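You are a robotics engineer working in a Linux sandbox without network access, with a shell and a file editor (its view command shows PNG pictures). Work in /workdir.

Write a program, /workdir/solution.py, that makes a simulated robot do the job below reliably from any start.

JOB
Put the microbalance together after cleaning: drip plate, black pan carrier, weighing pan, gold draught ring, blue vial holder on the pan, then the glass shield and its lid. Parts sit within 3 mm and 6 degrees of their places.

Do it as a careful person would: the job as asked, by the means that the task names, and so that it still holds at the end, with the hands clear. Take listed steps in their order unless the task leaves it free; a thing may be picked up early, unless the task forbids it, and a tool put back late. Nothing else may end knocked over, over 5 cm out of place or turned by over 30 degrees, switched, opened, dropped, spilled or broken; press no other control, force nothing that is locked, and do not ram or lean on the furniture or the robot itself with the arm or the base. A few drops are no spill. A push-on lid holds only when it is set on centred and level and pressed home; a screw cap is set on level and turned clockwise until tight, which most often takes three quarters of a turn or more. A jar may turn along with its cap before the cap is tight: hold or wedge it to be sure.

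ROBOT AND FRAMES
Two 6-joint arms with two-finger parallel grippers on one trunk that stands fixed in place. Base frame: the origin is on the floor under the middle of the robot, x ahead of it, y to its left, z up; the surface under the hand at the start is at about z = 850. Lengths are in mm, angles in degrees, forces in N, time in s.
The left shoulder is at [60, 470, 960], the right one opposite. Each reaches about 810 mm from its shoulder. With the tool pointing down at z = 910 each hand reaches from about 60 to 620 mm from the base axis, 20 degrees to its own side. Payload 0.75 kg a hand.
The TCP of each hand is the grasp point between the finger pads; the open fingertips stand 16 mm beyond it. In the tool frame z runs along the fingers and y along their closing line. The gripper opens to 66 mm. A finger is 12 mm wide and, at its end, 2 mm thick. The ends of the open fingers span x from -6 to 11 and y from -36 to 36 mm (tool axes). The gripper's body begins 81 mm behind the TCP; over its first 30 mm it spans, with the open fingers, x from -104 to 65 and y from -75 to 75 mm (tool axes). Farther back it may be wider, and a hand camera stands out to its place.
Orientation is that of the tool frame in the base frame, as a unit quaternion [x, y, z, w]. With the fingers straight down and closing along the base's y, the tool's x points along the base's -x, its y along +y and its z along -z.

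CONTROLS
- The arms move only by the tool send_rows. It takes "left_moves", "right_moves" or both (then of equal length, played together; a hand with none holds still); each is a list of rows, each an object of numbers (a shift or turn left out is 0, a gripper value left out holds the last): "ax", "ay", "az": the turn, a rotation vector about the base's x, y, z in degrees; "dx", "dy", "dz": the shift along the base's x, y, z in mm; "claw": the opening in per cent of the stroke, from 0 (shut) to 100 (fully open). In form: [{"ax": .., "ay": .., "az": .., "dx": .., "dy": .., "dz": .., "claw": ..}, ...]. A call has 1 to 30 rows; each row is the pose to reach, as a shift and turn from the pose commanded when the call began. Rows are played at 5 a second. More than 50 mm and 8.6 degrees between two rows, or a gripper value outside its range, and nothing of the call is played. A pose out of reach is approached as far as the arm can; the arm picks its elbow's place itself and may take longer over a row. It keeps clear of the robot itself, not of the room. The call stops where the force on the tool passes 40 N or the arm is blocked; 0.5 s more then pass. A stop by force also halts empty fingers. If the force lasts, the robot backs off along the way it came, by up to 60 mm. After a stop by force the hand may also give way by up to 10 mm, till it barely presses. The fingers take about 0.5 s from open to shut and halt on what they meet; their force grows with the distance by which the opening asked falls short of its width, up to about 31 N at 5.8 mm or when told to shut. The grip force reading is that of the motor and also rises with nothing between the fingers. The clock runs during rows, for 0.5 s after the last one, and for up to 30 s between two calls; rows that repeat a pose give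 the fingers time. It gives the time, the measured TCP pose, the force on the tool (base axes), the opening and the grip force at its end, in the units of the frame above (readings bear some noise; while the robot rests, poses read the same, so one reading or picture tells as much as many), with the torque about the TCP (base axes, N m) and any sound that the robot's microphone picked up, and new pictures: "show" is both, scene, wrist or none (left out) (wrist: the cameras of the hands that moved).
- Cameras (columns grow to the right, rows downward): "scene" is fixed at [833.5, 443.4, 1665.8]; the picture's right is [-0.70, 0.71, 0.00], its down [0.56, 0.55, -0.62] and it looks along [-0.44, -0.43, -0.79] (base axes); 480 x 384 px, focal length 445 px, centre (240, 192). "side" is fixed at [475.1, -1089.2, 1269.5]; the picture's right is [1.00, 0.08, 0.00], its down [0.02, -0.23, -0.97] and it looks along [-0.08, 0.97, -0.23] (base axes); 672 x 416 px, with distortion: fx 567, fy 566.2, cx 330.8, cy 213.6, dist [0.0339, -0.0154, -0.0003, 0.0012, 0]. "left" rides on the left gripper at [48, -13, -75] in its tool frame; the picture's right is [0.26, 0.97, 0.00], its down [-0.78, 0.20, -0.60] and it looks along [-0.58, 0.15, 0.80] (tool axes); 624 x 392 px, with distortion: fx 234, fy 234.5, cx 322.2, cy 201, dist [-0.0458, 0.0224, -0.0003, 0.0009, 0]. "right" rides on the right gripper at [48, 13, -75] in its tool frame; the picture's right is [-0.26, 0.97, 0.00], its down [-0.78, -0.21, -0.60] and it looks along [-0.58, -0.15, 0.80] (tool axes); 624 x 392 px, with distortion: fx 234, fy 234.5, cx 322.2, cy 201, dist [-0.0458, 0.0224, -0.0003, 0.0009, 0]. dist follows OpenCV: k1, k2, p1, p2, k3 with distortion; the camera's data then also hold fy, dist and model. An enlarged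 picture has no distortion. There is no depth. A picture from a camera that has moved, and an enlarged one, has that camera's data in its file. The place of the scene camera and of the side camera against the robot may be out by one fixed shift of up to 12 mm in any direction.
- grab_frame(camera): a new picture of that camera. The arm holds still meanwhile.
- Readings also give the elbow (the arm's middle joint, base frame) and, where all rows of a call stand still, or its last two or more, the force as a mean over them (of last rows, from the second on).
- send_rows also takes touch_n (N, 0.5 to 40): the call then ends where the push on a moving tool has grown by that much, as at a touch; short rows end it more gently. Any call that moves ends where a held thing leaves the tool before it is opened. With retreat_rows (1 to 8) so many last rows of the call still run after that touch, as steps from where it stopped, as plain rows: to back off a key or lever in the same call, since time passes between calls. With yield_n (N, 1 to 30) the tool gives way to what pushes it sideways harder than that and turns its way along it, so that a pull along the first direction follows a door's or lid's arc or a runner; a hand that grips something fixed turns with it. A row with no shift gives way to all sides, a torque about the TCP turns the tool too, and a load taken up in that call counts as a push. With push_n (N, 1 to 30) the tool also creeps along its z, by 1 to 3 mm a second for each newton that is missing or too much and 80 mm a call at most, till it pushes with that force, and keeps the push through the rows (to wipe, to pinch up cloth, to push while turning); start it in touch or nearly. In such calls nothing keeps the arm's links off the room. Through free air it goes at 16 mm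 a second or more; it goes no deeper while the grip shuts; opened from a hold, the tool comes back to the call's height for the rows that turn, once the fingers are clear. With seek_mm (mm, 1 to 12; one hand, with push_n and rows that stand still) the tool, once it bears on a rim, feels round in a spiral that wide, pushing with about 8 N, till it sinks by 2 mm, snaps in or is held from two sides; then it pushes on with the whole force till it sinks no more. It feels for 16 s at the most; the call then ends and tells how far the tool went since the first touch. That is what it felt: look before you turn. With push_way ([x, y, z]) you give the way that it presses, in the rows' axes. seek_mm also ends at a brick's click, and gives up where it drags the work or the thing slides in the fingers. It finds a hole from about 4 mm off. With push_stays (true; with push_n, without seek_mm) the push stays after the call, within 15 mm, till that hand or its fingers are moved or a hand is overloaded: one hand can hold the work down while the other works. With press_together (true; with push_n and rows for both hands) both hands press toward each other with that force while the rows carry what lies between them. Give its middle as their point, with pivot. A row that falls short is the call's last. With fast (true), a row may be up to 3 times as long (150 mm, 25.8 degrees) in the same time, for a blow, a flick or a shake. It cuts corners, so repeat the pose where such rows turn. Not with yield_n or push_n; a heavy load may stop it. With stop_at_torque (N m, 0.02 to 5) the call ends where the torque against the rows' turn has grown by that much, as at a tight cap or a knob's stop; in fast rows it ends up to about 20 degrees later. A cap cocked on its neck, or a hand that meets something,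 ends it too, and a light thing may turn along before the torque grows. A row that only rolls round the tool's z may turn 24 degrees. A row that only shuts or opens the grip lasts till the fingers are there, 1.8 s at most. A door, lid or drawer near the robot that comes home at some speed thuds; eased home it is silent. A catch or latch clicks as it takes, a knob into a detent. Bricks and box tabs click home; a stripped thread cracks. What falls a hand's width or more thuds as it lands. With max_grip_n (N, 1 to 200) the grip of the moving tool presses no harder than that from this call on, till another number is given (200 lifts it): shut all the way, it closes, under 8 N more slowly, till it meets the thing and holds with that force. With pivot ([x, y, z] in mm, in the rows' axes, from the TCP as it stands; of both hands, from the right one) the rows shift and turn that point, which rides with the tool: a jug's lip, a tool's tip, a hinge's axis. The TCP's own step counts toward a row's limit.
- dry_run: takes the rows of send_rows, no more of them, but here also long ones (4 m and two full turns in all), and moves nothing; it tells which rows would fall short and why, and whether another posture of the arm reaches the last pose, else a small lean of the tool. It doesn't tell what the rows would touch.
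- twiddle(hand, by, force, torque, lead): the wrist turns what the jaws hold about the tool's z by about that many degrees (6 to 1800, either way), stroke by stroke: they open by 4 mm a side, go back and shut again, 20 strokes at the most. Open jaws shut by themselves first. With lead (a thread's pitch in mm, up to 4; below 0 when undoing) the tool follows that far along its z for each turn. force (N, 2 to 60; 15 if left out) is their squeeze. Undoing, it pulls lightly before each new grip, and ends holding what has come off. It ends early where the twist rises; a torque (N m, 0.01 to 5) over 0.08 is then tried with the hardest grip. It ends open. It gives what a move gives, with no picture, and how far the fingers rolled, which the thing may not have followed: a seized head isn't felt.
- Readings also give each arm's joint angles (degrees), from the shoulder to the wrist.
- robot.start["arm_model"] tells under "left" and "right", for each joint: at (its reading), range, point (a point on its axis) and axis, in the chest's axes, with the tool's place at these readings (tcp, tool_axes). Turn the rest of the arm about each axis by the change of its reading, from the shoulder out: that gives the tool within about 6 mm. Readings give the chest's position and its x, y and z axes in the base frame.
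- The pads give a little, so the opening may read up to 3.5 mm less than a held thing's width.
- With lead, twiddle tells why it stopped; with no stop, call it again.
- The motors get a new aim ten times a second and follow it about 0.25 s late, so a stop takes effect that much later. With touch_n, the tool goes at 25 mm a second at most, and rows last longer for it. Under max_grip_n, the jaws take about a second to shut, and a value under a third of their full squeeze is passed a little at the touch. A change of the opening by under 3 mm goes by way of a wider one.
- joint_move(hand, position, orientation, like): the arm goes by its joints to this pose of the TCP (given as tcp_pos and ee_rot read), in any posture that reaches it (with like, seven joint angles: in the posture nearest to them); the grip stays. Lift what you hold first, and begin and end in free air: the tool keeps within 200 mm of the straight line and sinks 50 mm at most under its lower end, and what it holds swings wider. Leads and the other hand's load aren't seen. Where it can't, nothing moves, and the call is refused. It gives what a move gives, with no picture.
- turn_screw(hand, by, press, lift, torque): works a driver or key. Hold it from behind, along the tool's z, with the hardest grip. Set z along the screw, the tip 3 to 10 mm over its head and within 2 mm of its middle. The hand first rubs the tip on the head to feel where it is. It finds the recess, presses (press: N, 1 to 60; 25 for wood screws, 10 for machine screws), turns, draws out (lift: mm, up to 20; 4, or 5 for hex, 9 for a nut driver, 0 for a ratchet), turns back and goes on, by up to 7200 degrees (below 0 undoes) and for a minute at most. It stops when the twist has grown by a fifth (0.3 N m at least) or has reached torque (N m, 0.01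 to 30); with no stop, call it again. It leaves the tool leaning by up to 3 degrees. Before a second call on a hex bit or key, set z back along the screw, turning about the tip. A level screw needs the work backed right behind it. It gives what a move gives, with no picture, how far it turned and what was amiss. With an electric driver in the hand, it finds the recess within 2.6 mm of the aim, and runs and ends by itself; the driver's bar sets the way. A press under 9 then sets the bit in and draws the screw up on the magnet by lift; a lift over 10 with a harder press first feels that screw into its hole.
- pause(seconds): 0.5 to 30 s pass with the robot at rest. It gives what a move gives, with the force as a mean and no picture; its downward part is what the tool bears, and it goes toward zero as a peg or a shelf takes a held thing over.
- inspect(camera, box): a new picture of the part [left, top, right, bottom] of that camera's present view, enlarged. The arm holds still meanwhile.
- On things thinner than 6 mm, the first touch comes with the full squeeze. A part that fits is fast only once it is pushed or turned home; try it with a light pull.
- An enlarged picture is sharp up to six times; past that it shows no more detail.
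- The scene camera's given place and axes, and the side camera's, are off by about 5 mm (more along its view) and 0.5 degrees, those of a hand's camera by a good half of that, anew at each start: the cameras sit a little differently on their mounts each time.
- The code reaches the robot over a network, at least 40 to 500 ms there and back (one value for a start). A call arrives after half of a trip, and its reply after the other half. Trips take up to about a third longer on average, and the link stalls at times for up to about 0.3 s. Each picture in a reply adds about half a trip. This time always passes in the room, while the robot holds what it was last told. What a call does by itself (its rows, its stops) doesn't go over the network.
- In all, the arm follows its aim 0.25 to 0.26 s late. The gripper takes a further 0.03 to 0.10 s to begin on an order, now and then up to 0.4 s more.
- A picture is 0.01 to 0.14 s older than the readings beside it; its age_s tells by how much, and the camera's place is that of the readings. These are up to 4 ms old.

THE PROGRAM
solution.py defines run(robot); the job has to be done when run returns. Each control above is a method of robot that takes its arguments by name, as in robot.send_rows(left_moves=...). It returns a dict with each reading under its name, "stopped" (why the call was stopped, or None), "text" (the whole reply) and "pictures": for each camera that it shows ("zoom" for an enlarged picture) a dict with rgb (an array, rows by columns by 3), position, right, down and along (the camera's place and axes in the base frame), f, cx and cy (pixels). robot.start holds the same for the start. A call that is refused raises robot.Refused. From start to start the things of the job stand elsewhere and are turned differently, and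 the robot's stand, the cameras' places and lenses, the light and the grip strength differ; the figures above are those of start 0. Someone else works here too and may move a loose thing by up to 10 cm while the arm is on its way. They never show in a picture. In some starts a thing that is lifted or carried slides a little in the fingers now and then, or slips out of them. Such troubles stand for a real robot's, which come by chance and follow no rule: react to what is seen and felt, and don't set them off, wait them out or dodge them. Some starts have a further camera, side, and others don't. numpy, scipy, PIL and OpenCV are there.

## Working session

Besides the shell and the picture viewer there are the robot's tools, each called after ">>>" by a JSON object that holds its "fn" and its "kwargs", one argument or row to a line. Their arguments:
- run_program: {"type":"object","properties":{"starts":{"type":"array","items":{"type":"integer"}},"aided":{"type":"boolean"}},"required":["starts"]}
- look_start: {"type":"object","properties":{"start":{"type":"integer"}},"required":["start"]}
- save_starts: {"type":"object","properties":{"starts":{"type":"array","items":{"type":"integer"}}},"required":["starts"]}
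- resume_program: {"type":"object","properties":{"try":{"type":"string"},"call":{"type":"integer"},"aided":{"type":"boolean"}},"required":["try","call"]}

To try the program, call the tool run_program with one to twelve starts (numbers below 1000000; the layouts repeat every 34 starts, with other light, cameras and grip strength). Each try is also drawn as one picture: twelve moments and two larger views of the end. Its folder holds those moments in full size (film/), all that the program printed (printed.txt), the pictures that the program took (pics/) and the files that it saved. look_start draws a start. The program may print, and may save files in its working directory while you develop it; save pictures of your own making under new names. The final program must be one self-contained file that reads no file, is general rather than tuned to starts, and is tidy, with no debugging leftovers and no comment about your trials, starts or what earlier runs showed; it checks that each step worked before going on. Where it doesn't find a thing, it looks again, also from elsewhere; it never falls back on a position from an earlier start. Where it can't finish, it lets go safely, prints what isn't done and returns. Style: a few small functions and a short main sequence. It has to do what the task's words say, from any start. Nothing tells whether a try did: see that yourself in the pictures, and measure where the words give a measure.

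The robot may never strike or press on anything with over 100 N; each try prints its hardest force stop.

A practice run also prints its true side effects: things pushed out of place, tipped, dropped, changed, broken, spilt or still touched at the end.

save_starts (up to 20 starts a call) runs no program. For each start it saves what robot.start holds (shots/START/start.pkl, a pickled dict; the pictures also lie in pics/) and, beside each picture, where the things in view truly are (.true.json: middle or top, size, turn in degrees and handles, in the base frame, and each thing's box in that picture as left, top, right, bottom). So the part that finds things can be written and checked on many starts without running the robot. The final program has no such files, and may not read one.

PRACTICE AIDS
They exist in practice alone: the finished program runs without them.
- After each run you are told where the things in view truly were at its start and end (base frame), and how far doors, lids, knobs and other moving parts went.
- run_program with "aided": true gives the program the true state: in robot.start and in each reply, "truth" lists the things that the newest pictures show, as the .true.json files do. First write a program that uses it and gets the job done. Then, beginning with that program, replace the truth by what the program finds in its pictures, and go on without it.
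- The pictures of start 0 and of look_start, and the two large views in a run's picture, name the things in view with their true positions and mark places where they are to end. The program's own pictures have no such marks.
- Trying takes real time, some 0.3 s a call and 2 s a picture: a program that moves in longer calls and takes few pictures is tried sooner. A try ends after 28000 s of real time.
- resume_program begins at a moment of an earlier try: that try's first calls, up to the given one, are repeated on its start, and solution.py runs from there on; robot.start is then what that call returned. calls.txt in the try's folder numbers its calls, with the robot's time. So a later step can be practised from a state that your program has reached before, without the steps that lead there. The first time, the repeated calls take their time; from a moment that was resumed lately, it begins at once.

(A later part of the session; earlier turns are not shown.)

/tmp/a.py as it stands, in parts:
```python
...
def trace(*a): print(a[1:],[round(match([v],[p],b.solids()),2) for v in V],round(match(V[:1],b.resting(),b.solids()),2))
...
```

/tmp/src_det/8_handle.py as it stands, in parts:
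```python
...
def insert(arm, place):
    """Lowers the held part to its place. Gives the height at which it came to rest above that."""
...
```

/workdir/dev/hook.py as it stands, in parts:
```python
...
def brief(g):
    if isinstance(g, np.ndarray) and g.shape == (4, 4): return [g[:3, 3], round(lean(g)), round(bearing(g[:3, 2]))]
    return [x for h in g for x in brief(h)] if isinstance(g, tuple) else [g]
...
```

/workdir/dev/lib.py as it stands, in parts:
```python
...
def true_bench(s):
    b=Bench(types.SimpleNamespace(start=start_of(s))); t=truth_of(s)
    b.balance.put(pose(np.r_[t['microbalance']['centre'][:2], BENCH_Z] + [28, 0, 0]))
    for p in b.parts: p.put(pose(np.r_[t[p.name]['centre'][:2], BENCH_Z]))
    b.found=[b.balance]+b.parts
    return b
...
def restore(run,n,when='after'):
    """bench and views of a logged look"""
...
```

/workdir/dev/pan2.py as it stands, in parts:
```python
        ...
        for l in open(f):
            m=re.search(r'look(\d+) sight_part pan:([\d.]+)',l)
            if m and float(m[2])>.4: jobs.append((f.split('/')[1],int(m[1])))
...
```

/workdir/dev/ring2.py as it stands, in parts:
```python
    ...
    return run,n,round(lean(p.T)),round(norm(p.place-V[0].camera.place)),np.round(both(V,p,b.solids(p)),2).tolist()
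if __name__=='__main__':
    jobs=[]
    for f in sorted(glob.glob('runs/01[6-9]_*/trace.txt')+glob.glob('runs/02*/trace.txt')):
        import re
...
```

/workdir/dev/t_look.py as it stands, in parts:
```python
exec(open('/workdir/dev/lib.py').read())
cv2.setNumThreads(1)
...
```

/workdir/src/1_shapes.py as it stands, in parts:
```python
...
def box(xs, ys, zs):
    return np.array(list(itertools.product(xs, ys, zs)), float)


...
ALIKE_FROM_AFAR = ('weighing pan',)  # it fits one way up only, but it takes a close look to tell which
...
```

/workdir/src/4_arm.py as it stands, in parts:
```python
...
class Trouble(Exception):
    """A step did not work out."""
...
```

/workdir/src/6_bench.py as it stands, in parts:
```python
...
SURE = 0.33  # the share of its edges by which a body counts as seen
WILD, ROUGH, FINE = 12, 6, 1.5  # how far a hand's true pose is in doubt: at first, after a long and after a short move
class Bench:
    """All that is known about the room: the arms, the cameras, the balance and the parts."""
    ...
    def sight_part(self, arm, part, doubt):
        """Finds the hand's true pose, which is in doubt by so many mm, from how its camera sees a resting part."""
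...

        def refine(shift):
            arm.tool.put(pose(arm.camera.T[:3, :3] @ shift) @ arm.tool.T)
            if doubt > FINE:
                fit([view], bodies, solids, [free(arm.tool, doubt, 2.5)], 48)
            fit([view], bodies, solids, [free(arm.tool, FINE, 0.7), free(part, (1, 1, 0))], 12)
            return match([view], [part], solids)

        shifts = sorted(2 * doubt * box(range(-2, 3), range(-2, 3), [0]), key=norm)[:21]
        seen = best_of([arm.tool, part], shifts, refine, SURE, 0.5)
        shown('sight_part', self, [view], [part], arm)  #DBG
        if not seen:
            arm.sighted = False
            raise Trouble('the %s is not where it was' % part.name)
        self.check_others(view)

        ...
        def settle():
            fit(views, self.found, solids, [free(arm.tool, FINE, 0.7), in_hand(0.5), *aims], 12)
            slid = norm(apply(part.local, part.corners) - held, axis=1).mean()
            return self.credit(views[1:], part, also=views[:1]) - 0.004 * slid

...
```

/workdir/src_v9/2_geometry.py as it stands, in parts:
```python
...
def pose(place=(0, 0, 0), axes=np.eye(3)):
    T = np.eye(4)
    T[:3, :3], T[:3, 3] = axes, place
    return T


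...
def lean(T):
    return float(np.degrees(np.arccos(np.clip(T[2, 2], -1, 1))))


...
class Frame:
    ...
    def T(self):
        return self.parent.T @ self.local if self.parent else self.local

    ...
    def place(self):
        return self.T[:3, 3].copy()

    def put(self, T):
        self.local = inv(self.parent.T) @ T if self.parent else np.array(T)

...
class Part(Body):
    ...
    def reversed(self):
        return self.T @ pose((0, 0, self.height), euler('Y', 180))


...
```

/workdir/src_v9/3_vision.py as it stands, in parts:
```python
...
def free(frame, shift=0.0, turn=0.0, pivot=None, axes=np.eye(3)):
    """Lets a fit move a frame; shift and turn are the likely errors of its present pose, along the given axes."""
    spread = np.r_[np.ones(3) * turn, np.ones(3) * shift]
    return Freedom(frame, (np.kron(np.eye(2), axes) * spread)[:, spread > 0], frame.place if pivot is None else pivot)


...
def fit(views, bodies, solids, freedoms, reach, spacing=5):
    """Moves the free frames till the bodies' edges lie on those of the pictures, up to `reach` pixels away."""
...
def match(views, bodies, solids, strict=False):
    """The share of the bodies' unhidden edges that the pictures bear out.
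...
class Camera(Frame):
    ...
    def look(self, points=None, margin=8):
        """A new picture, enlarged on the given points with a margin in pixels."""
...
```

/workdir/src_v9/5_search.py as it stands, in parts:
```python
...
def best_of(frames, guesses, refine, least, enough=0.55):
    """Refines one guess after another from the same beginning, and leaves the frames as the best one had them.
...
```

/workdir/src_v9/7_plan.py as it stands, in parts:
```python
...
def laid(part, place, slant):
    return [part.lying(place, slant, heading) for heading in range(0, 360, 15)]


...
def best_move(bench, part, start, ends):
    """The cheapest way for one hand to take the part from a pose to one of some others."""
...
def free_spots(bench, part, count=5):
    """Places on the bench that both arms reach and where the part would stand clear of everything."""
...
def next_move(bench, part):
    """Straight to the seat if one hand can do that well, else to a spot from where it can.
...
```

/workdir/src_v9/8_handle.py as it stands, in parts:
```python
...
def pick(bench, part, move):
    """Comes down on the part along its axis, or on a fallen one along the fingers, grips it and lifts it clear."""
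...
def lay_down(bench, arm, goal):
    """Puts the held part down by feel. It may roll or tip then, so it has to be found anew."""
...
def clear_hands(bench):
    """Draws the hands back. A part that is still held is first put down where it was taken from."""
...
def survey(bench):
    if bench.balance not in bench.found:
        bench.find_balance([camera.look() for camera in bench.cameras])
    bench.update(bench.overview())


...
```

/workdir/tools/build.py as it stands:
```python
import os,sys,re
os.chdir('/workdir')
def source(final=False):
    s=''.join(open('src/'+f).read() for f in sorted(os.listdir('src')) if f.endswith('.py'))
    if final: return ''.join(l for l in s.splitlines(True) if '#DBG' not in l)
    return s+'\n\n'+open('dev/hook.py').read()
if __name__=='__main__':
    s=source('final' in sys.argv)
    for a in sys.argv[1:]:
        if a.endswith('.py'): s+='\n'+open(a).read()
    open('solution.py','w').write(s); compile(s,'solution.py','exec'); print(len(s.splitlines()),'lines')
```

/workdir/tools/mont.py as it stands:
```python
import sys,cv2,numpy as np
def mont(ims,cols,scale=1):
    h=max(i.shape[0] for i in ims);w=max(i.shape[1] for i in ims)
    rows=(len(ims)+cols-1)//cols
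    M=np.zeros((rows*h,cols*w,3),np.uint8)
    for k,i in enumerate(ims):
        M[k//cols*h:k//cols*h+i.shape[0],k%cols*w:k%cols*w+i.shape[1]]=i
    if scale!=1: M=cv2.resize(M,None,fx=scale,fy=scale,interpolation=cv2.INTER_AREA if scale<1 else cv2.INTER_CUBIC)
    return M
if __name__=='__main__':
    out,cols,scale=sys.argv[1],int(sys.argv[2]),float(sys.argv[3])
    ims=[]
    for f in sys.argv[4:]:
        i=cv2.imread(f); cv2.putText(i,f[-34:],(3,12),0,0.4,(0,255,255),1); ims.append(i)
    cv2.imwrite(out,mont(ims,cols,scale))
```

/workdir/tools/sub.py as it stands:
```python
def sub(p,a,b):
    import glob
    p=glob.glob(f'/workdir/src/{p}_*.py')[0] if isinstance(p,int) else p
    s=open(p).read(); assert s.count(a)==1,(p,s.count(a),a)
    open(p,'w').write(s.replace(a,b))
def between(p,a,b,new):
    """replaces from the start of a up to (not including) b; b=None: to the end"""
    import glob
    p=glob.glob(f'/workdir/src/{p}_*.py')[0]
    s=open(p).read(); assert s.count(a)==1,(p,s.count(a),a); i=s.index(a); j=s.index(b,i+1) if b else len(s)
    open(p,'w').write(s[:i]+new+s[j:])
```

```bash
cd /workdir && export OMP_NUM_THREADS=1 && python - <<'E'
import sys; sys.path.insert(0,'/workdir/tools')
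from sub import *
sub(6,"""        def refine(shift):
            arm.tool.put(pose(arm.camera.T[:3, :3] @ shift) @ arm.tool.T)
            if doubt > FINE:
                fit([view], bodies, solids, [free(arm.tool, doubt, 2.5)], 48)
            fit([view], bodies, solids, [free(arm.tool, FINE, 0.7), free(part, (1, 1, 0))], 12)
            return match([view], [part], solids)

        shifts = sorted(2 * doubt * box(range(-2, 3), range(-2, 3), [0]), key=norm)[:21]
        seen = best_of([arm.tool, part], shifts, refine, SURE, 0.5)
        shown('sight_part', self, [view], [part], arm)  #DBG
        if not seen:
            arm.sighted = False
            raise Trouble('the %s is not where it was' % part.name)
""","""        def settle(turned):
            part.put(part.reversed() if turned else part.T)
            fit([view], bodies, solids, [free(arm.tool, FINE, 0.7), free(part, (1, 1, 0))], 12)
            return match([view], [part], solids) - 0.05 * turned

        def refine(shift):
            arm.tool.put(pose(arm.camera.T[:3, :3] @ shift) @ arm.tool.T)
            if doubt > FINE:
                fit([view], bodies, solids, [free(arm.tool, doubt, 2.5)], 48)
            best_of([arm.tool, part], [False] + [True] * (part.handled and part.name in ALIKE_FROM_AFAR), settle, -1, 1)
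            return match([view], [part], solids)

        shifts, axis = sorted(2 * doubt * box(range(-2, 3), range(-2, 3), [0]), key=norm)[:21], part.T[:3, 2]
        seen = best_of([arm.tool, part], shifts, refine, SURE, 0.5)
        shown('sight_part', self, [view], [part], arm)  #DBG
        if not seen:
            arm.sighted = False
            raise Trouble('the %s is not where it was' % part.name)
        if part.T[:3, 2] @ axis < 0:
            raise Trouble('the %s lies the other way round' % part.name)
""")
E
cat dev/t_look.py; cat > dev/pan3.py <<'E'
exec(open('/workdir/dev/lib.py').read())
from multiprocessing import Pool
import re
def shown(*a,**k): pass
def before(*a,**k): pass
Bench.check_others=lambda *a:None
def job(a):
    run,n=a; out=[]
    for flip in (0,1):
        try: b,V,st=restore(run,n,'before')
        except Exception as e: return None
        if not st.get('before'): return None
        side,_,doubt=st['before']['args'][:3]; arm=b.arms[side=='right']; p=b.parts[2]; p.handled=True
        arm.camera.look=lambda *a:V[0]
        ln=round(lean(p.T))
        if flip: p.put(p.reversed())
        try: b.sight_part(arm,p,doubt); r='ok'
        except Trouble as e: r='turn' if 'other way' in str(e) else 'lost'
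        out.append(r)
    return run,n,doubt,ln,tuple(out)
if __name__=='__main__':
    jobs=[]
    for f in sorted(glob.glob('runs/01[6-9]_*/trace.txt')+glob.glob('runs/02*/trace.txt')):
        for l in open(f):
            m=re.search(r'look(\d+) sight_part pan:([\d.]+)',l)
            if m and float(m[2])>.4: jobs.append((f.split('/')[1],int(m[1])))
    R=[r for r in Pool(6).map(job,jobs) if r]
    import collections
    print(collections.Counter((r[2],r[4]) for r in R if r[3]<20))
    for r in R:
        if r[3]>20 or r[4][0]!='ok' or r[2]==FINE and r[4][1]!='turn': print(r)
E
time python dev/pan3.py
```

```text
exec(open('/workdir/dev/lib.py').read())
cv2.setNumThreads(1)
# repeats logged sight_load / sight_part looks with other doubts: t_look.py d1,d2 run/n ...
import io
shown=lambda *a:None
for a in sys.argv[2:]:
    run,n=a.split('/'); out=a
    for doubt in map(float,sys.argv[1].split(',')):
        b,V,st=restore(run,int(n),'before'); args=st['before']['args']
        arm=[x for x in b.arms if x.side==args[0]][0]; _S['log']=io.StringIO(); T0=arm.tool.T
        b.close_ups=lambda *a:(V,[free(c,turn=0.02) for c in b.cameras]); arm.camera.look=lambda *a:V[0]
        t=time.process_time(); err=''
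        try:
            if st['tag']=='sight_load':
                b.sight_load(arm,args[-1],doubt); p=arm.load; tb=st['truth']['microbalance']['centre']
                err='err %.1f'%norm(p.middle-b.balance.place-st['truth'][p.name]['centre']+np.array([tb[0]+28,tb[1],850]))
            else: b.sight_part(arm,[p for p in b.parts if p.name==args[1]][0],doubt)
        except Trouble as e: err='FAIL'
        sc=[float(l.split()[-1]) for l in _S['log'].getvalue().splitlines()]
        out+=f' | d{doubt:g} {max(sc):.2f}x{len(sc)} moved {norm(arm.tool.place-T0[:3,3]):.0f} {err} {time.process_time()-t:.0f}s'
    print(out,flush=True)
[0]     guess False 0.61
[0]     guess True 0.42
[0]     guess [0. 0. 0.] 0.61
[0]     guess False 0.51
[0]     guess True 0.35
[0]     guess [0. 0. 0.] 0.51
[0]     guess False 0.47
[0]     guess False 0.4
[0]     guess True 0.56
[0]     guess [0. 0. 0.] 0.61
[0]     guess True 0.47
[0]     guess [0. 0. 0.] 0.52
[0]     guess False 0.59
[0]     guess True 0.37
[0]     guess [0. 0. 0.] 0.59
[0]     guess False 0.42
[0]     guess False 0.57
[0]     guess True 0.54
[0]     guess [0. 0. 0.] 0.59
[0]     guess False 0.6
[0]     guess True 0.42
[0]     guess [0. 0. 0.] 0.57
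[0]     guess False 0.61
[0]     guess True 0.37
[0]     guess [0. 0. 0.] 0.6
[0]     guess False 0.63
[0]     guess False 0.51
[0]     guess True 0.4
[0]     guess [0. 0. 0.] 0.61
[0]     guess False 0.42
[0]     guess True 0.35
[0]     guess True 0.45
[0]     guess [0. 0. 0.] 0.51
[0]     guess [0. 0. 0.] 0.63
[0]     guess True 0.55
[0]     guess False 0.5
[0]     guess [0. 0. 0.] 0.6
[0]     guess False 0.48
[0]     guess True 0.37
[0]     guess [0. 0. 0.] 0.5
[0]     guess True 0.52
[0]     guess [0. 0. 0.] 0.57
[0]     guess False 0.56
[0]     guess False 0.64
[0]     guess False 0.5
[0]     guess False 0.45
[0]     guess True 0.36
[0]     guess [0. 0. 0.] 0.56
[0]     guess True 0.44
[0]     guess [0. 0. 0.] 0.64
[0]     guess False 0.4
[0]     guess True 0.58
[0]     guess [0. 0. 0.] 0.63
[0]     guess False 0.41
[0]     guess True 0.56
[0]     guess [0. 0. 0.] 0.61
[0]     guess True 0.51
[0]     guess [0. 0. 0.] 0.56
[0]     guess False 0.63
[0]     guess True 0.46
[0]     guess [0. 0. 0.] 0.51
[0]     guess True 0.37
[0]     guess [0. 0. 0.] 0.63
[0]     guess False 0.63
[0]     guess False 0.5
[0]     guess False 0.53
[0]     guess False 0.49
[0]     guess False 0.42
[0]     guess True 0.36
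[0]     guess [0. 0. 0.] 0.63
[0]     guess True 0.34
[0]     guess True 0.37
[0]     guess [0. 0. 0.] 0.53
[0]     guess [-12.   0.   0.] 0.5
[0]     guess True 0.58
[0]     guess [0. 0. 0.] 0.63
[0]     guess True 0.58
[0]     guess [0. 0. 0.] 0.63
[0]     guess False 0.59
[0]     guess False 0.39
[0]     guess False 0.41
[0]     guess False 0.71
[0]     guess True 0.43
[0]     guess [0. 0. 0.] 0.59
[0]     guess True 0.48
[0]     guess [0. 0. 0.] 0.53
[0]     guess True 0.58
[0]     guess True 0.43
[0]     guess [0. 0. 0.] 0.63
[0]     guess [0. 0. 0.] 0.71
[0]     guess False 0.48
[0]     guess False 0.48
[0]     guess True 0.57
[0]     guess [0. 0. 0.] 0.62
[0]     guess True 0.66
[0]     guess [0. 0. 0.] 0.71
[0]     guess False 0.5
[0]     guess False 0.48
[0]     guess False 0.54
[0]     guess True 0.36
[0]     guess [  0. -12.   0.] 0.5
[0]     guess True 0.54
[0]     guess [0. 0. 0.] 0.59
[0]     guess False 0.56
[0]     guess False 0.64
[0]     guess True 0.4
[0]     guess [0. 0. 0.] 0.54
[0]     guess False 0.53
[0]     guess False 0.6
[0]     guess True 0.44
[0]     guess [0. 0. 0.] 0.64
[0]     guess True 0.37
[0]     guess True 0.39
[0]     guess [0. 0. 0.] 0.53
[0]     guess [0. 0. 0.] 0.56
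[0]     guess True 0.39
[0]     guess [0. 0. 0.] 0.6
[0]     guess False 0.41
[0]     guess False 0.44
[0]     guess True 0.56
[0]     guess [0. 0. 0.] 0.61
[0]     guess False 0.42
[0]     guess True 0.55
[0]     guess [0. 0. 0.] 0.6
[0]     guess False 0.46
[0]     guess False 0.61
[0]     guess True 0.48
[0]     guess [0. 0. 0.] 0.53
[0]     guess False 0.5
[0]     guess True 0.36
[0]     guess [0. 0. 0.] 0.61
[0]     guess True 0.49
[0]     guess [0. 0. 0.] 0.54
[0]     guess False 0.44
[0]     guess False 0.54
[0]     guess True 0.36
[0]     guess [ 0. 12.  0.] 0.5
[0]     guess False 0.58
[0]     guess False 0.55
[0]     guess True 0.34
[0]     guess [0. 0. 0.] 0.54
[0]     guess True 0.51
[0]     guess [0. 0. 0.] 0.56
[0]     guess True 0.45
[0]     guess [0. 0. 0.] 0.58
[0]     guess True 0.35
[0]     guess [0. 0. 0.] 0.55
[0]     guess False 0.39
[0]     guess False 0.57
[0]     guess False 0.56
[0]     guess True 0.45
[0]     guess [0. 0. 0.] 0.57
[0]     guess False 0.4
[0]     guess True 0.36
[0]     guess True 0.49
[0]     guess [0. 0. 0.] 0.54
[0]     guess [0. 0. 0.] 0.56
[0]     guess False 0.5
[0]     guess True 0.5
[0]     guess [0. 0. 0.] 0.55
[0]     guess False 0.41
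[0]     guess True 0.53
[0]     guess [0. 0. 0.] 0.58
[0]     guess True 0.51
[0]     guess False 0.5
[0]     guess [0. 0. 0.] 0.56
[0]     guess False 0.61
[0]     guess False 0.5
[0]     guess True 0.51
[0]     guess True 0.38
[0]     guess [0. 0. 0.] 0.56
[0]     guess [0. 0. 0.] 0.61
[0]     guess True 0.36
[0]     guess False 0.54
[0]     guess [12.  0.  0.] 0.5
[0]     guess True 0.36
[0]     guess False 0.43
[0]     guess False 0.67
[0]     guess [0. 0. 0.] 0.54
[0]     guess False 0.52
[0]     guess True 0.42
[0]     guess [0. 0. 0.] 0.67
[0]     guess True 0.56
[0]     guess False 0.55
[0]     guess [0. 0. 0.] 0.61
[0]     guess True 0.39
[0]     guess [0. 0. 0.] 0.52
[0]     guess True 0.41
[0]     guess [0. 0. 0.] 0.55
[0]     guess False 0.47
[0]     guess True 0.62
[0]     guess [0. 0. 0.] 0.67
[0]     guess False 0.4
[0]     guess False 0.01
[0]     guess False 0.63
[0]     guess True 0.49
[0]     guess [0. 0. 0.] 0.54
[0]     guess True 0.44
[0]     guess [0. 0. 0.] 0.63
[0]     guess True -0.04
[0]     guess [-12. -12.   0.] 0.01
[0]     guess False 0.44
[0]     guess False 0.46
[0]     guess False 0.62
[0]     guess False 0.56
[0]     guess True 0.51
[0]     guess [0. 0. 0.] 0.62
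[0]     guess True 0.5
[0]     guess True 0.47
[0]     guess [0. 0. 0.] 0.55
[0]     guess [0. 0. 0.] 0.52
[0]     guess True 0.33
[0]     guess [0. 0. 0.] 0.56
[0]     guess False 0.49
[0]     guess False 0.64
[0]     guess False 0.58
[0]     guess True 0.58
[0]     guess False 0.38
[0]     guess [0. 0. 0.] 0.63
[0]     guess False 0.56
[0]     guess True 0.37
[0]     guess True 0.41
[0]     guess [0. 0. 0.] 0.58
[0]     guess [0. 0. 0.] 0.64
[0]     guess True 0.56
[0]     guess [0. 0. 0.] 0.56
[0]     guess True 0.51
[0]     guess False 0.6
[0]     guess False 0.46
[0]     guess [0. 0. 0.] 0.56
[0]     guess False 0.42
[0]     guess False 0.65
[0]     guess False 0.5
[0]     guess True 0.59
[0]     guess True 0.38
[0]     guess True 0.53
[0]     guess [0. 0. 0.] 0.64
[0]     guess [0. 0. 0.] 0.6
[0]     guess [0. 0. 0.] 0.58
[0]     guess True 0.42
[0]     guess [0. 0. 0.] 0.65
[0]     guess True 0.37
[0]     guess False 0.43
[0]     guess [-12.  12.   0.] 0.5
[0]     guess False 0.47
[0]     guess True 0.55
[0]     guess [0. 0. 0.] 0.6
[0]     guess False 0.56
[0]     guess True 0.6
[0]     guess [0. 0. 0.] 0.65
[0]     guess True 0.44
[0]     guess [0. 0. 0.] 0.56
[0]     guess False 0.55
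[0]     guess False 0.54
[0]     guess False 0.55
[0]     guess True 0.37
[0]     guess [0. 0. 0.] 0.55
[0]     guess True 0.41
[0]     guess [0. 0. 0.] 0.54
[0]     guess True 0.4
[0]     guess [0. 0. 0.] 0.55
[0]     guess False 0.49
[0]     guess False 0.5
[0]     guess True 0.51
[0]     guess [0. 0. 0.] 0.56
[0]     guess False 0.62
[0]     guess True 0.37
[0]     guess [ 12. -12.   0.] 0.5
[0]     guess False 0.45
[0]     guess False 0.62
[0]     guess False 0.43
[0]     guess True 0.42
[0]     guess [0. 0. 0.] 0.62
[0]     guess True 0.49
[0]     guess [0. 0. 0.] 0.54
[0]     guess False 0.46
[0]     guess True 0.4
[0]     guess [0. 0. 0.] 0.62
[0]     guess True 0.5
[0]     guess [0. 0. 0.] 0.55
[0]     guess True 0.49
[0]     guess False 0.57
[0]     guess [0. 0. 0.] 0.54
[0]     guess False 0.45
[0]     guess False 0.62
[0]     guess True 0.36
[0]     guess True 0.57
[0]     guess [0. 0. 0.] 0.57
[0]     guess False 0.59
[0]     guess [0. 0. 0.] 0.62
[0]     guess True 0.38
[0]     guess [0. 0. 0.] 0.62
[0]     guess True 0.38
[0]     guess [0. 0. 0.] 0.59
[0]     guess False 0.41
[0]     guess False 0.5
[0]     guess False 0.43
[0]     guess False 0.43
[0]     guess True 0.52
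[0]     guess [0. 0. 0.] 0.57
[0]     guess False 0.47
[0]     guess True 0.57
[0]     guess True 0.54
[0]     guess [0. 0. 0.] 0.62
[0]     guess [0. 0. 0.] 0.59
[0]     guess True 0.37
[0]     guess [12. 12.  0.] 0.5
[0]     guess True 0.57
[0]     guess [0. 0. 0.] 0.62
[0]     guess False 0.65
[0]     guess False 0.67
[0]     guess True 0.46
[0]     guess [0. 0. 0.] 0.65
[0]     guess False 0.6
[0]     guess True 0.42
[0]     guess [0. 0. 0.] 0.67
[0]     guess True 0.44
[0]     guess [0. 0. 0.] 0.6
[0]     guess False 0.62
[0]     guess False 0.47
[0]     guess False 0.03
[0]     guess False 0.52
[0]     guess True 0.62
[0]     guess [0. 0. 0.] 0.67
[0]     guess True 0.42
[0]     guess [0. 0. 0.] 0.62
[0]     guess True -0.03
[0]     guess False 0.51
[0]     guess True 0.35
[0]     guess [-24.   0.   0.] 0.03
[0]     guess [0. 0. 0.] 0.52
[0]     guess False 0.49
[0]     guess True 0.6
[0]     guess [0. 0. 0.] 0.65
[0]     guess True 0.54
[0]     guess [0. 0. 0.] 0.59
[0]     guess False 0.7
[0]     guess False 0.56
[0]     guess False 0.52
[0]     guess True 0.33
[0]     guess [0. 0. 0.] 0.56
[0]     guess True 0.45
[0]     guess [0. 0. 0.] 0.7
[0]     guess False 0.47
[0]     guess False 0.38
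[0]     guess True 0.36
[0]     guess [0. 0. 0.] 0.52
[0]     guess False 0.06
[0]     guess False 0.5
[0]     guess False 0.4
[0]     guess True 0.51
[0]     guess [0. 0. 0.] 0.56
[0]     guess True 0.65
[0]     guess [0. 0. 0.] 0.7
[0]     guess True 0.57
[0]     guess [0. 0. 0.] 0.62
[0]     guess True 0.02
[0]     guess [  0. -24.   0.] 0.06
[0]     guess True 0.47
[0]     guess [0. 0. 0.] 0.52
[0]     guess False 0.61
[0]     guess False 0.53
[0]     guess True 0.39
[0]     guess [0. 0. 0.] 0.61
[0]     guess False 0.55
[0]     guess True 0.33
[0]     guess [0. 0. 0.] 0.53
[0]     guess False 0.42
[0]     guess True 0.38
[0]     guess [0. 0. 0.] 0.55
[0]     guess False 0.13
[0]     guess False 0.44
[0]     guess False 0.38
[0]     guess True 0.47
[0]     guess [0. 0. 0.] 0.52
[0]     guess True 0.08
[0]     guess [0. 0. 0.] 0.13
[0]     guess True 0.56
[0]     guess True 0.48
[0]     guess [0. 0. 0.] 0.61
[0]     guess [0. 0. 0.] 0.53
[0]     guess False 0.02
[0]     guess False 0.58
[0]     guess False 0.43
[0]     guess True 0.37
[0]     guess [0. 0. 0.] 0.58
[0]     guess True -0.03
[0]     guess True 0.51
[0]     guess [ 0. 24.  0.] 0.02
[0]     guess [0. 0. 0.] 0.56
[0]     guess False 0.42
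[0]     guess False 0.57
[0]     guess False 0.62
[0]     guess False 0.59
[0]     guess True 0.42
[0]     guess [0. 0. 0.] 0.57
[0]     guess True 0.53
[0]     guess [0. 0. 0.] 0.58
[0]     guess True 0.48
[0]     guess [-12.   0.   0.] 0.62
[0]     guess True 0.36
[0]     guess [0. 0. 0.] 0.59
[0]     guess False 0.57
[0]     guess False 0.41
[0]     guess False 0.47
[0]     guess True 0.52
[0]     guess True 0.54
[0]     guess [0. 0. 0.] 0.59
[0]     guess [0. 0. 0.] 0.57
[0]     guess False 0.49
[0]     guess True 0.42
[0]     guess [0. 0. 0.] 0.57
[0]     guess False 0.12
[0]     guess False 0.57
[0]     guess True 0.17
[0]     guess [24.  0.  0.] 0.49
[0]     guess True 0.36
[0]     guess True 0.06
[0]     guess [0. 0. 0.] 0.57
[0]     guess [0. 0. 0.] 0.12
[0]     guess False 0.71
[0]     guess False 0.62
[0]     guess True 0.47
[0]     guess [0. 0. 0.] 0.62
[0]     guess False 0.41
[0]     guess True 0.53
[0]     guess [0. 0. 0.] 0.71
[0]     guess True 0.52
[0]     guess [0. 0. 0.] 0.57
[0]     guess False 0.25
[0]     guess False 0.52
[0]     guess False 0.47
[0]     guess True 0.17
[0]     guess [-12.   0.   0.] 0.25
[0]     guess True 0.56
[0]     guess [0. 0. 0.] 0.61
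[0]     guess False 0.03
[0]     guess True 0.52
[0]     guess [0. 0. 0.] 0.57
[0]     guess False 0.68
[0]     guess True -0.02
[0]     guess [-24. -12.   0.] 0.03
[0]     guess True 0.42
[0]     guess False 0.64
[0]     guess [0. 0. 0.] 0.68
[0]     guess False 0.57
[0]     guess False 0.6
[0]     guess False 0.2
[0]     guess True 0.42
[0]     guess [0. 0. 0.] 0.64
[0]     guess False 0.47
[0]     guess True 0.66
[0]     guess [0. 0. 0.] 0.71
[0]     guess True 0.16
[0]     guess [  0. -12.   0.] 0.2
[0]     guess True 0.63
[0]     guess True 0.41
[0]     guess [0. 0. 0.] 0.6
[0]     guess [0. 0. 0.] 0.68
[0]     guess False 0.46
[0]     guess False 0.74
[0]     guess True 0.59
[0]     guess [0. 0. 0.] 0.64
[0]     guess True 0.47
[0]     guess [0. 0. 0.] 0.74
[0]     guess False 0.03
[0]     guess False 0.52
[0]     guess True -0.01
[0]     guess [-24.  12.   0.] 0.03
[0]     guess False 0.56
[0]     guess False 0.09
[0]     guess True 0.69
[0]     guess [0. 0. 0.] 0.74
[0]     guess True 0.02
[0]     guess [ 0. 12.  0.] 0.09
[0]     guess True 0.39
[0]     guess [0. 0. 0.] 0.56
[0]     guess False 0.46
[0]     guess True 0.55
[0]     guess [0. 0. 0.] 0.6
[0]     guess False 0.59
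[0]     guess False 0.05
[0]     guess False 0.45
[0]     guess False 0.07
[0]     guess False 0.47
[0]     guess False 0.61
[0]     guess True 0.42
[0]     guess [0. 0. 0.] 0.59
[0]     guess True 0.51
[0]     guess [0. 0. 0.] 0.56
[0]     guess True 0.03
[0]     guess [-12. -24.   0.] 0.05
[0]     guess True -0.01
[0]     guess True 0.39
[0]     guess [12.  0.  0.] 0.07
[0]     guess [0. 0. 0.] 0.61
[0]     guess True 0.33
[0]     guess [0. 0. 0.] 0.47
[0]     guess False 0.56
[0]     guess False 0.44
[0]     guess True 0.34
[0]     guess [0. 0. 0.] 0.56
[0]     guess True 0.56
[0]     guess [0. 0. 0.] 0.61
[0]     guess False 0.39
[0]     guess False 0.53
[0]     guess False 0.47
[0]     guess True 0.51
[0]     guess [0. 0. 0.] 0.56
[0]     guess True 0.57
[0]     guess [-12. -12.   0.] 0.62
[0]     guess False 0.47
[0]     guess False 0.02
[0]     guess True 0.33
[0]     guess [-12.   0.   0.] 0.47
[0]     guess False 0.68
[0]     guess False 0.57
[0]     guess True 0.54
[0]     guess [0. 0. 0.] 0.59
[0]     guess True -0.04
< truncated lines 542-1090 >
...0.] 0.11
[0]     guess False 0.6
[0]     guess True 0.48
[0]     guess [0. 0. 0.] 0.64
[0]     guess False 0.04
[0]     guess False 0.16
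[0]     guess True 0.43
[0]     guess [0. 0. 0.] 0.6
[0]     guess False 0.1
[0]     guess False 0.38
[0]     guess True 0.07
[0]     guess [-24.   0.   0.] 0.16
[0]     guess True -0.02
[0]     guess [-24.  12.   0.] 0.04
[0]     guess True 0.42
[0]     guess [-12.  12.   0.] 0.47
[0]     guess True 0.05
[0]     guess [-3.  6.  0.] 0.1
[0]     guess False 0.2
[0]     guess False 0.54
[0]     guess True 0.07
[0]     guess [  0. -24.   0.] 0.2
[0]     guess False 0.5
[0]     guess True 0.59
[0]     guess False 0.11
[0]     guess [0. 0. 0.] 0.64
[0]     guess True 0.53
[0]     guess False 0.17
[0]     guess [0. 0. 0.] 0.58
[0]     guess False 0.08
[0]     guess False 0.67
[0]     guess False 0.08
[0]     guess True 0.44
[0]     guess False 0.66
[0]     guess True 0.02
[0]     guess [0. 0. 0.] 0.67
[0]     guess [ 0. 24.  0.] 0.08
[0]     guess True 0.12
[0]     guess True 0.11
[0]     guess [ 3. -6.  0.] 0.17
[0]     guess [ 12. -12.   0.] 0.17
[0]     guess True 0.01
[0]     guess [-12. -24.   0.] 0.08
[0]     guess True 0.42
[0]     guess [0. 0. 0.] 0.66
[0]     guess False 0.49
[0]     guess False 0.47
[0]     guess True 0.62
[0]     guess False 0.15
[0]     guess [0. 0. 0.] 0.67
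[0]     guess False 0.11
[0]     guess True 0.07
[0]     guess [24.  0.  0.] 0.15
[0]     guess True 0.61
[0]     guess [0. 0. 0.] 0.66
[0]     guess False 0.38
[0]     guess True 0.06
[0]     guess [3. 6. 0.] 0.11
[0]     guess False 0.18
[0]     guess True 0.42
[0]     guess [12. 12.  0.] 0.47
[0]     guess True 0.11
[0]     guess [-24. -12.   0.] 0.18
[0]     guess False 0.02
[0]     guess False 0.62
[0]     guess False 0.12
[0]     guess True -0.03
[0]     guess True 0.46
[0]     guess [-12.  24.   0.] 0.02
[0]     guess [0. 0. 0.] 0.62
[0]     guess False 0.15
[0]     guess False 0.6
[0]     guess True 0.07
[0]     guess [-24.  12.   0.] 0.15
[0]     guess True 0.07
[0]     guess [ 6. -3.  0.] 0.12
[0]     guess False 0.0
[0]     guess True 0.44
[0]     guess [0. 0. 0.] 0.6
[0]     guess False 0.12
[0]     guess False 0.52
[0]     guess True -0.05
[0]     guess [-24.   0.   0.] 0.0
[0]     guess False 0.18
[0]     guess True 0.57
[0]     guess [0. 0. 0.] 0.62
[0]     guess False 0.04
[0]     guess True 0.11
[0]     guess [-12. -24.   0.] 0.18
[0]     guess True 0.06
[0]     guess [6. 3. 0.] 0.12
[0]     guess False 0.67
[0]     guess True 0.01
[0]     guess [ 12. -24.   0.] 0.04
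[0]     guess True 0.43
[0]     guess [0. 0. 0.] 0.67
[0]     guess False 0.49
[0]     guess False 0.09
[0]     guess False 0.06
[0]     guess False 0.37
[0]     guess False 0.48
[0]     guess True 0.03
[0]     guess [-12.  24.   0.] 0.09
[0]     guess True 0.55
[0]     guess [0. 0. 0.] 0.6
[0]     guess True 0.62
[0]     guess True -0.01
[0]     guess [0. 0. 0.] 0.67
[0]     guess [  0. -24.   0.] 0.06
[0]     guess False 0.69
[0]     guess True 0.44
[0]     guess [0. 0. 0.] 0.49
[0]     guess False 0.38
[0]     guess True 0.44
[0]     guess True 0.29
[0]     guess [0. 0. 0.] 0.69
[0]     guess [ 12. -24.   0.] 0.38
[0]     guess False 0.01
[0]     guess False 0.49
[0]     guess False 0.14
[0]     guess False 0.39
[0]     guess True -0.04
[0]     guess [12. 24.  0.] 0.01
[0]     guess True 0.64
[0]     guess [0. 0. 0.] 0.69
[0]     guess False 0.08
[0]     guess True 0.42
[0]     guess [ 0. 24.  0.] 0.47
[0]     guess True 0.02
[0]     guess [12. 24.  0.] 0.08
[0]     guess True 0.47
[0]     guess [-3.  0.  0.] 0.52
[0]     guess False 0.56
[0]     guess True 0.37
[0]     guess False 0.14
[0]     guess [0. 0. 0.] 0.56
[0]     guess True 0.07
[0]     guess [ 24. -12.   0.] 0.14
[0]     guess False 0.01
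[0]     guess False 0.57
[0]     guess False 0.01
[0]     guess True -0.03
[0]     guess False 0.51
[0]     guess True 0.41
[0]     guess [24.  0.  0.] 0.01
[0]     guess [0. 0. 0.] 0.57
[0]     guess False 0.08
[0]     guess True -0.04
[0]     guess [ 24. -12.   0.] 0.01
[0]     guess True 0.36
[0]     guess True 0.02
[0]     guess [0. 0. 0.] 0.51
[0]     guess [24. 12.  0.] 0.08
[0]     guess False 0.57
[0]     guess False 0.46
[0]     guess False 0.42
[0]     guess True 0.34
[0]     guess [0. 0. 0.] 0.57
[0]     guess False 0.02
[0]     guess True 0.52
[0]     guess [0. 0. 0.] 0.57
[0]     guess True 0.51
[0]     guess False 0.39
[0]     guess [0. 0. 0.] 0.56
[0]     guess True -0.04
[0]     guess [-24. -12.   0.] 0.02
[0]     guess False 0.61
[0]     guess True 0.52
[0]     guess [0. 0. 0.] 0.57
[0]     guess False 0.04
[0]     guess True 0.37
[0]     guess False 0.58
[0]     guess [0. 0. 0.] 0.61
[0]     guess False 0.41
[0]     guess False 0.42
[0]     guess True 0.34
[0]     guess [0. 0. 0.] 0.58
[0]     guess True -0.02
[0]     guess [24. 12.  0.] 0.04
[0]     guess False 0.01
[0]     guess False 0.61
[0]     guess True 0.46
[0]     guess True 0.56
[0]     guess [0. 0. 0.] 0.51
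[0]     guess [0. 0. 0.] 0.61
[0]     guess False 0.39
[0]     guess True 0.49
[0]     guess [0. 0. 0.] 0.61
[0]     guess False 0.61
[0]     guess True -0.04
[0]     guess [-24.  12.   0.] 0.01
[0]     guess False 0.57
[0]     guess True 0.39
[0]     guess True 0.53
[0]     guess [0. 0. 0.] 0.61
[0]     guess [0. 0. 0.] 0.58
[0]     guess False 0.58
[0]     guess True 0.34
[0]     guess [0. 0. 0.] 0.57
[0]     guess False 0.57
[0]     guess False 0.44
[0]     guess True 0.44
[0]     guess [0. 0. 0.] 0.58
[0]     guess True 0.56
[0]     guess False 0.39
[0]     guess [0. 0. 0.] 0.57
[0]     guess False 0.09
[0]     guess True 0.56
[0]     guess [0. 0. 0.] 0.61
[0]     guess False 0.62
[0]     guess True 0.52
[0]     guess [0. 0. 0.] 0.57
[0]     guess True 0.03
[0]     guess [-12. -24.   0.] 0.09
[0]     guess False 0.49
[0]     guess True 0.39
[0]     guess [0. 0. 0.] 0.62
[0]     guess True 0.53
[0]     guess [0. 0. 0.] 0.58
[0]     guess False 0.65
[0]     guess False 0.44
[0]     guess False 0.61
[0]     guess True 0.57
[0]     guess [0. 0. 0.] 0.62
[0]     guess False 0.57
[0]     guess False 0.5
[0]     guess True 0.43
[0]     guess [0. 0. 0.] 0.65
[0]     guess True 0.4
[0]     guess False 0.02
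[0]     guess [0. 0. 0.] 0.61
[0]     guess True 0.42
[0]     guess [0. 0. 0.] 0.57
[0]     guess True 0.38
[0]     guess [0. 0. 0.] 0.5
[0]     guess True -0.04
[0]     guess [-12.  24.   0.] 0.02
[0]     guess False 0.45
[0]     guess True 0.56
[0]     guess [0. 0. 0.] 0.61
[0]     guess False 0.47
[0]     guess False 0.56
[0]     guess True 0.52
[0]     guess [0. 0. 0.] 0.57
[0]     guess True 0.41
[0]     guess [0. 0. 0.] 0.56
[0]     guess False 0.43
[0]     guess False 0.6
[0]     guess False 0.06
[0]     guess False 0.48
[0]     guess False 0.57
[0]     guess True 0.45
[0]     guess True 0.37
[0]     guess [0. 0. 0.] 0.5
[0]     guess [0. 0. 0.] 0.6
[0]     guess True -0.0
[0]     guess [ 12. -24.   0.] 0.06
[0]     guess True 0.43
[0]     guess [0. 0. 0.] 0.57
[0]     guess True 0.6
[0]     guess [0. 0. 0.] 0.65
[0]     guess False 0.54
[0]     guess False 0.42
[0]     guess True 0.35
[0]     guess [0. 0. 0.] 0.54
[0]     guess True 0.55
[0]     guess False 0.7
[0]     guess [0. 0. 0.] 0.6
[0]     guess False 0.47
[0]     guess False 0.4
[0]     guess True 0.43
[0]     guess False 0.19
[0]     guess [0. 0. 0.] 0.7
[0]     guess True 0.51
[0]     guess [0. 0. 0.] 0.56
[0]     guess False 0.48
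[0]     guess True 0.49
[0]     guess [0. 0. 0.] 0.54
[0]     guess True 0.1
[0]     guess [12. 24.  0.] 0.19
[0]     guess True 0.53
[0]     guess False 0.62
[0]     guess False 0.48
[0]     guess [0. 0. 0.] 0.58
[0]     guess False 0.6
[0]     guess True 0.4
[0]     guess [0. 0. 0.] 0.62
[0]     guess False 0.56
[0]     guess True 0.65
[0]     guess [0. 0. 0.] 0.7
[0]     guess True 0.43
[0]     guess [0. 0. 0.] 0.6
[0]     guess False 0.45
[0]     guess True 0.34
[0]     guess [0. 0. 0.] 0.56
[0]     guess True 0.57
[0]     guess [0. 0. 0.] 0.62
[0]     guess False 0.39
[0]     guess False 0.01
[0]     guess True 0.51
[0]     guess [0. 0. 0.] 0.56
[0]     guess False 0.62
[0]     guess False 0.57
[0]     guess True -0.04
[0]     guess [ 24. -12.   0.] 0.01
[0]     guess False 0.48
[0]     guess True 0.45
[0]     guess [0. 0. 0.] 0.62
[0]     guess True 0.4
[0]     guess [0. 0. 0.] 0.57
[0]     guess True 0.55
[0]     guess [0. 0. 0.] 0.6
[0]     guess False 0.58
[0]     guess False 0.62
[0]     guess False 0.53
[0]     guess True 0.43
[0]     guess [0. 0. 0.] 0.58
[0]     guess True 0.37
[0]     guess [0. 0. 0.] 0.62
[0]     guess False 0.5
[0]     guess False 0.03
[0]     guess True 0.41
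[0]     guess [0. 0. 0.] 0.53
[0]     guess True 0.57
[0]     guess [0. 0. 0.] 0.62
[0]     guess False 0.42
[0]     guess True -0.02
[0]     guess [24. 12.  0.] 0.03
[0]     guess True 0.57
[0]     guess [0. 0. 0.] 0.62
[0]     guess False 0.62
[0]     guess False 0.52
[0]     guess False 0.45
[0]     guess True 0.38
[0]     guess [0. 0. 0.] 0.62
[0]     guess True 0.33
[0]     guess [0. 0. 0.] 0.52
[0]     guess False 0.49
[0]     guess False 0.47
[0]     guess False 0.43
[0]     guess True 0.51
[0]     guess True 0.48
[0]     guess False 0.38
[0]     guess [0. 0. 0.] 0.56
[0]     guess [0. 0. 0.] 0.53
[0]     guess True 0.52
[0]     guess [0. 0. 0.] 0.57
[0]     guess True 0.47
[0]     guess [0. 0. 0.] 0.52
[0]     guess True 0.57
[0]     guess [0. 0. 0.] 0.62
[0]     guess False 0.61
[0]     guess False 0.59
[0]     guess False 0.59
[0]     guess True 0.37
[0]     guess [0. 0. 0.] 0.61
[0]     guess True 0.37
[0]     guess [0. 0. 0.] 0.59
[0]     guess True 0.37
[0]     guess [0. 0. 0.] 0.59
[0]     guess False 0.42
[0]     guess False 0.6
[0]     guess False 0.42
[0]     guess True 0.56
[0]     guess [0. 0. 0.] 0.61
[0]     guess False 0.42
[0]     guess True 0.54
[0]     guess [0. 0. 0.] 0.59
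[0]     guess True 0.42
[0]     guess [0. 0. 0.] 0.6
[0]     guess False 0.48
[0]     guess True 0.54
[0]     guess [0. 0. 0.] 0.59
[0]     guess False 0.65
[0]     guess False 0.59
[0]     guess True 0.57
[0]     guess True 0.46
[0]     guess [0. 0. 0.] 0.65
[0]     guess [0. 0. 0.] 0.62
[0]     guess True 0.44
[0]     guess [0. 0. 0.] 0.59
[0]     guess False 0.5
[0]     guess False 0.6
[0]     guess False 0.47
[0]     guess True 0.51
[0]     guess [0. 0. 0.] 0.56
[0]     guess False 0.62
[0]     guess False 0.51
[0]     guess True 0.41
[0]     guess True 0.55
[0]     guess [0. 0. 0.] 0.6
[0]     guess [0. 0. 0.] 0.6
[0]     guess False 0.62
[0]     guess True 0.4
[0]     guess [0. 0. 0.] 0.62
[0]     guess False 0.6
[0]     guess True 0.6
[0]     guess [0. 0. 0.] 0.65
[0]     guess True 0.42
[0]     guess [0. 0. 0.] 0.62
[0]     guess True 0.37
[0]     guess [0. 0. 0.] 0.6
[0]     guess False 0.45
[0]     guess False 0.71
[0]     guess False 0.44
[0]     guess False 0.42
[0]     guess True 0.57
[0]     guess [0. 0. 0.] 0.62
[0]     guess True 0.44
[0]     guess [0. 0. 0.] 0.71
[0]     guess True 0.64
[0]     guess True 0.55
[0]     guess [0. 0. 0.] 0.69
[0]     guess [0. 0. 0.] 0.6
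[0]     guess False 0.49
[0]     guess False 0.46
[0]     guess False 0.69
[0]     guess True 0.66
[0]     guess [0. 0. 0.] 0.71
[0]     guess True 0.39
[0]     guess [0. 0. 0.] 0.69
[0]     guess True 0.55
[0]     guess [0. 0. 0.] 0.6
[0]     guess False 0.61
[0]     guess False 0.66
[0]     guess False 0.55
[0]     guess False 0.07
[0]     guess True 0.4
[0]     guess [0. 0. 0.] 0.66
[0]     guess True 0.4
[0]     guess [0. 0. 0.] 0.55
[0]     guess True 0.01
[0]     guess True 0.45
[0]     guess [0. 0. 0.] 0.07
[0]     guess [0. 0. 0.] 0.61
[0]     guess False 0.45
[0]     guess False 0.45
[0]     guess False 0.05
[0]     guess True 0.61
[0]     guess [0. 0. 0.] 0.66
[0]     guess True 0.5
[0]     guess [0. 0. 0.] 0.55
[0]     guess True -0.01
[0]     guess [-12.   0.   0.] 0.05
[0]     guess False 0.57
[0]     guess False 0.05
[0]     guess True 0.35
[0]     guess [0. 0. 0.] 0.57
[0]     guess True 0.02
[0]     guess [  0. -12.   0.] 0.05
[0]     guess False 0.5
[0]     guess False 0.4
[0]     guess True 0.56
[0]     guess [0. 0. 0.] 0.61
[0]     guess True 0.52
[0]     guess [0. 0. 0.] 0.57
[0]     guess False 0.64
[0]     guess False 0.08
[0]     guess True 0.01
[0]     guess [ 0. 12.  0.] 0.08
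[0]     guess True 0.4
[0]     guess [0. 0. 0.] 0.64
[0]     guess False 0.45
[0]     guess False 0.11
[0]     guess True 0.59
[0]     guess True 0.08
[0]     guess [0. 0. 0.] 0.64
[0]     guess [12.  0.  0.] 0.11
[0]     guess False 0.02
[0]     guess True -0.01
[0]     guess [-12. -12.   0.] 0.02
[0]     guess False 0.03
[0]     guess True -0.02
[0]     guess [-12.  12.   0.] 0.03
[0]     guess False 0.08
[0]     guess True 0.04
[0]     guess [ 12. -12.   0.] 0.08
[0]     guess False 0.65
[0]     guess True 0.48
[0]     guess [12. 12.  0.] 0.65
[0]     guess False 0.07
[0]     guess True 0.02
[0]     guess [0. 0. 0.] 0.07
[0]     guess False 0.04
[0]     guess True -0.0
[0]     guess [-12.   0.   0.] 0.04
[0]     guess False 0.07
[0]     guess True 0.0
[0]     guess [  0. -12.   0.] 0.07
[0]     guess False 0.11
[0]     guess True 0.06
[0]     guess [ 0. 12.  0.] 0.11
[0]     guess False 0.19
[0]     guess True 0.1
[0]     guess [12.  0.  0.] 0.19
[0]     guess False 0.04
[0]     guess True -0.03
[0]     guess [-12. -12.   0.] 0.04
[0]     guess False 0.06
[0]     guess True 0.0
[0]     guess [-12.  12.   0.] 0.06
[0]     guess False 0.09
[0]     guess True 0.04
[0]     guess [ 12. -12.   0.] 0.09
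[0]     guess False 0.55
[0]     guess True 0.59
[0]     guess [12. 12.  0.] 0.64
[0]     guess False 0.73
[0]     guess True 0.44
[0]     guess [0. 0. 0.] 0.73
[0]     guess False 0.49
[0]     guess True 0.68
[0]     guess [0. 0. 0.] 0.73
[0]     guess False 0.66
[0]     guess True 0.46
[0]     guess [0. 0. 0.] 0.66
[0]     guess False 0.51
[0]     guess True 0.6
[0]     guess [0. 0. 0.] 0.65
[0]     guess False 0.65
[0]     guess True 0.4
[0]     guess [0. 0. 0.] 0.65
[0]     guess False 0.45
[0]     guess True 0.6
[0]     guess [0. 0. 0.] 0.65
[0]     guess False 0.68
[0]     guess True 0.46
[0]     guess [0. 0. 0.] 0.68
[0]     guess False 0.51
[0]     guess True 0.63
[0]     guess [0. 0. 0.] 0.68
[0]     guess False 0.72
[0]     guess True 0.42
[0]     guess [0. 0. 0.] 0.72
[0]     guess False 0.47
[0]     guess True 0.67
[0]     guess [0. 0. 0.] 0.72
Counter({(1.5, ('ok', 'turn')): 87, (6, ('ok', 'turn')): 85, (6, ('ok', 'ok')): 2})
('017_start46', 20, 6, 179, ('turn', 'ok'))
('017_start46', 21, 1.5, 179, ('turn', 'ok'))
('017_start46', 66, 6, 90, ('ok', 'turn'))
('017_start46', 67, 1.5, 90, ('ok', 'turn'))
('021_start13', 31, 6, 179, ('turn', 'ok'))
('021_start13', 32, 1.5, 179, ('turn', 'ok'))
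('021_start13', 34, 6, 90, ('ok', 'ok'))
('021_start13', 35, 1.5, 90, ('ok', 'turn'))
('023_start259', 27, 6, 180, ('turn', 'ok'))
('023_start259', 28, 1.5, 180, ('turn', 'ok'))
('023_start259', 30, 6, 90, ('ok', 'turn'))
('023_start259', 31, 1.5, 90, ('ok', 'turn'))
real	1m22.459s
user	2m37.491s
sys	0m1.094s
```

```bash
cd /workdir && export OMP_NUM_THREADS=1 && cat > dev/x_flip.py <<'E'
# practice only: leaves the pan upside down, or on its side with the wrong end believed, then runs up to the ring
_main, _Bench, _bring = _run, Bench, bring
class _Done(Exception): pass
def bring(bench, part):
    if part.name == 'draught ring': raise _Done()
    _bring(bench, part)
def _run(robot):
    global Bench
    bench = _Bench(robot); clear_hands(bench); survey(bench); part = bench.parts[2]
    variant = int(abs(part.place[0]) // 7) % 3
    try:
        move = min((best_move(bench, part, part.T, laid(part, spot, 90)) for spot in free_spots(bench, part, 3)), key=lambda m: m.cost)
        trace('setup', variant, 'cost', round(move.cost))
        if move.cost > 1e3:
            part.put(part.reversed()); move = next_move(bench, part); part.put(part.reversed())
        end = move.end
        sight = bench.sight_part
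        def blind(arm, p, doubt):
            p.handled = False; sight(arm, p, doubt)
        bench.sight_part = blind
        pick(bench, part, move); lay_down(bench, move.arm, end); clear_hands(bench); survey(bench)
        part.put(part.reversed())
        if variant and part.fallen:
            move = next_move(bench, part); pick(bench, part, move); put(bench, part, move); clear_hands(bench)
    except Trouble as e:
        trace('TROUBLE setup', e); clear_hands(bench)
    part.handled = True; bench.__dict__.pop('sight_part', None)
    trace('SETUP DONE', *brief(part.T), _S['truth'].get(part.name, {}).get('tilt'))
    Bench = lambda robot: bench
    try: _main(robot)
    except _Done: print('stopped before the ring')
E
cat > /tmp/chk.py <<'E'
exec(open('/workdir/dev/lib.py').read())
_S['log']=open('/dev/null','w')
for s in (0,3,5,9,14,17,21,22,26,30):
    b=true_bench(s); part=b.parts[2]
    c=min((best_move(b, part, part.T, laid(part, spot, 90)) for spot in free_spots(b, part, 3)), key=lambda m: m.cost)
    part.put(part.reversed()); m=next_move(b,part)
    print(s,int(abs(part.place[0])//7)%3,round(c.cost) if c.cost<1e9 else None,round(m.cost),round(lean(m.end@inv(m.grip))),flush=True)
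E
timeout 500 python /tmp/chk.py
```

```text
0 0 11 91 90
3 1 10 82 90
5 2 10 84 90
9 0 10 89 90
14 1 10 85 90
17 0 16 100 90
21 1 16 97 90
22 1 10 87 90
26 2 12 88 90
30 0 10 85 90
```

```bash
cd /workdir && export OMP_NUM_THREADS=1 && python tools/build.py dev/x_flip.py && (nohup python dev/t_search.py > /tmp/t_search.txt 2>&1 &)
```

```text
1356 lines
```

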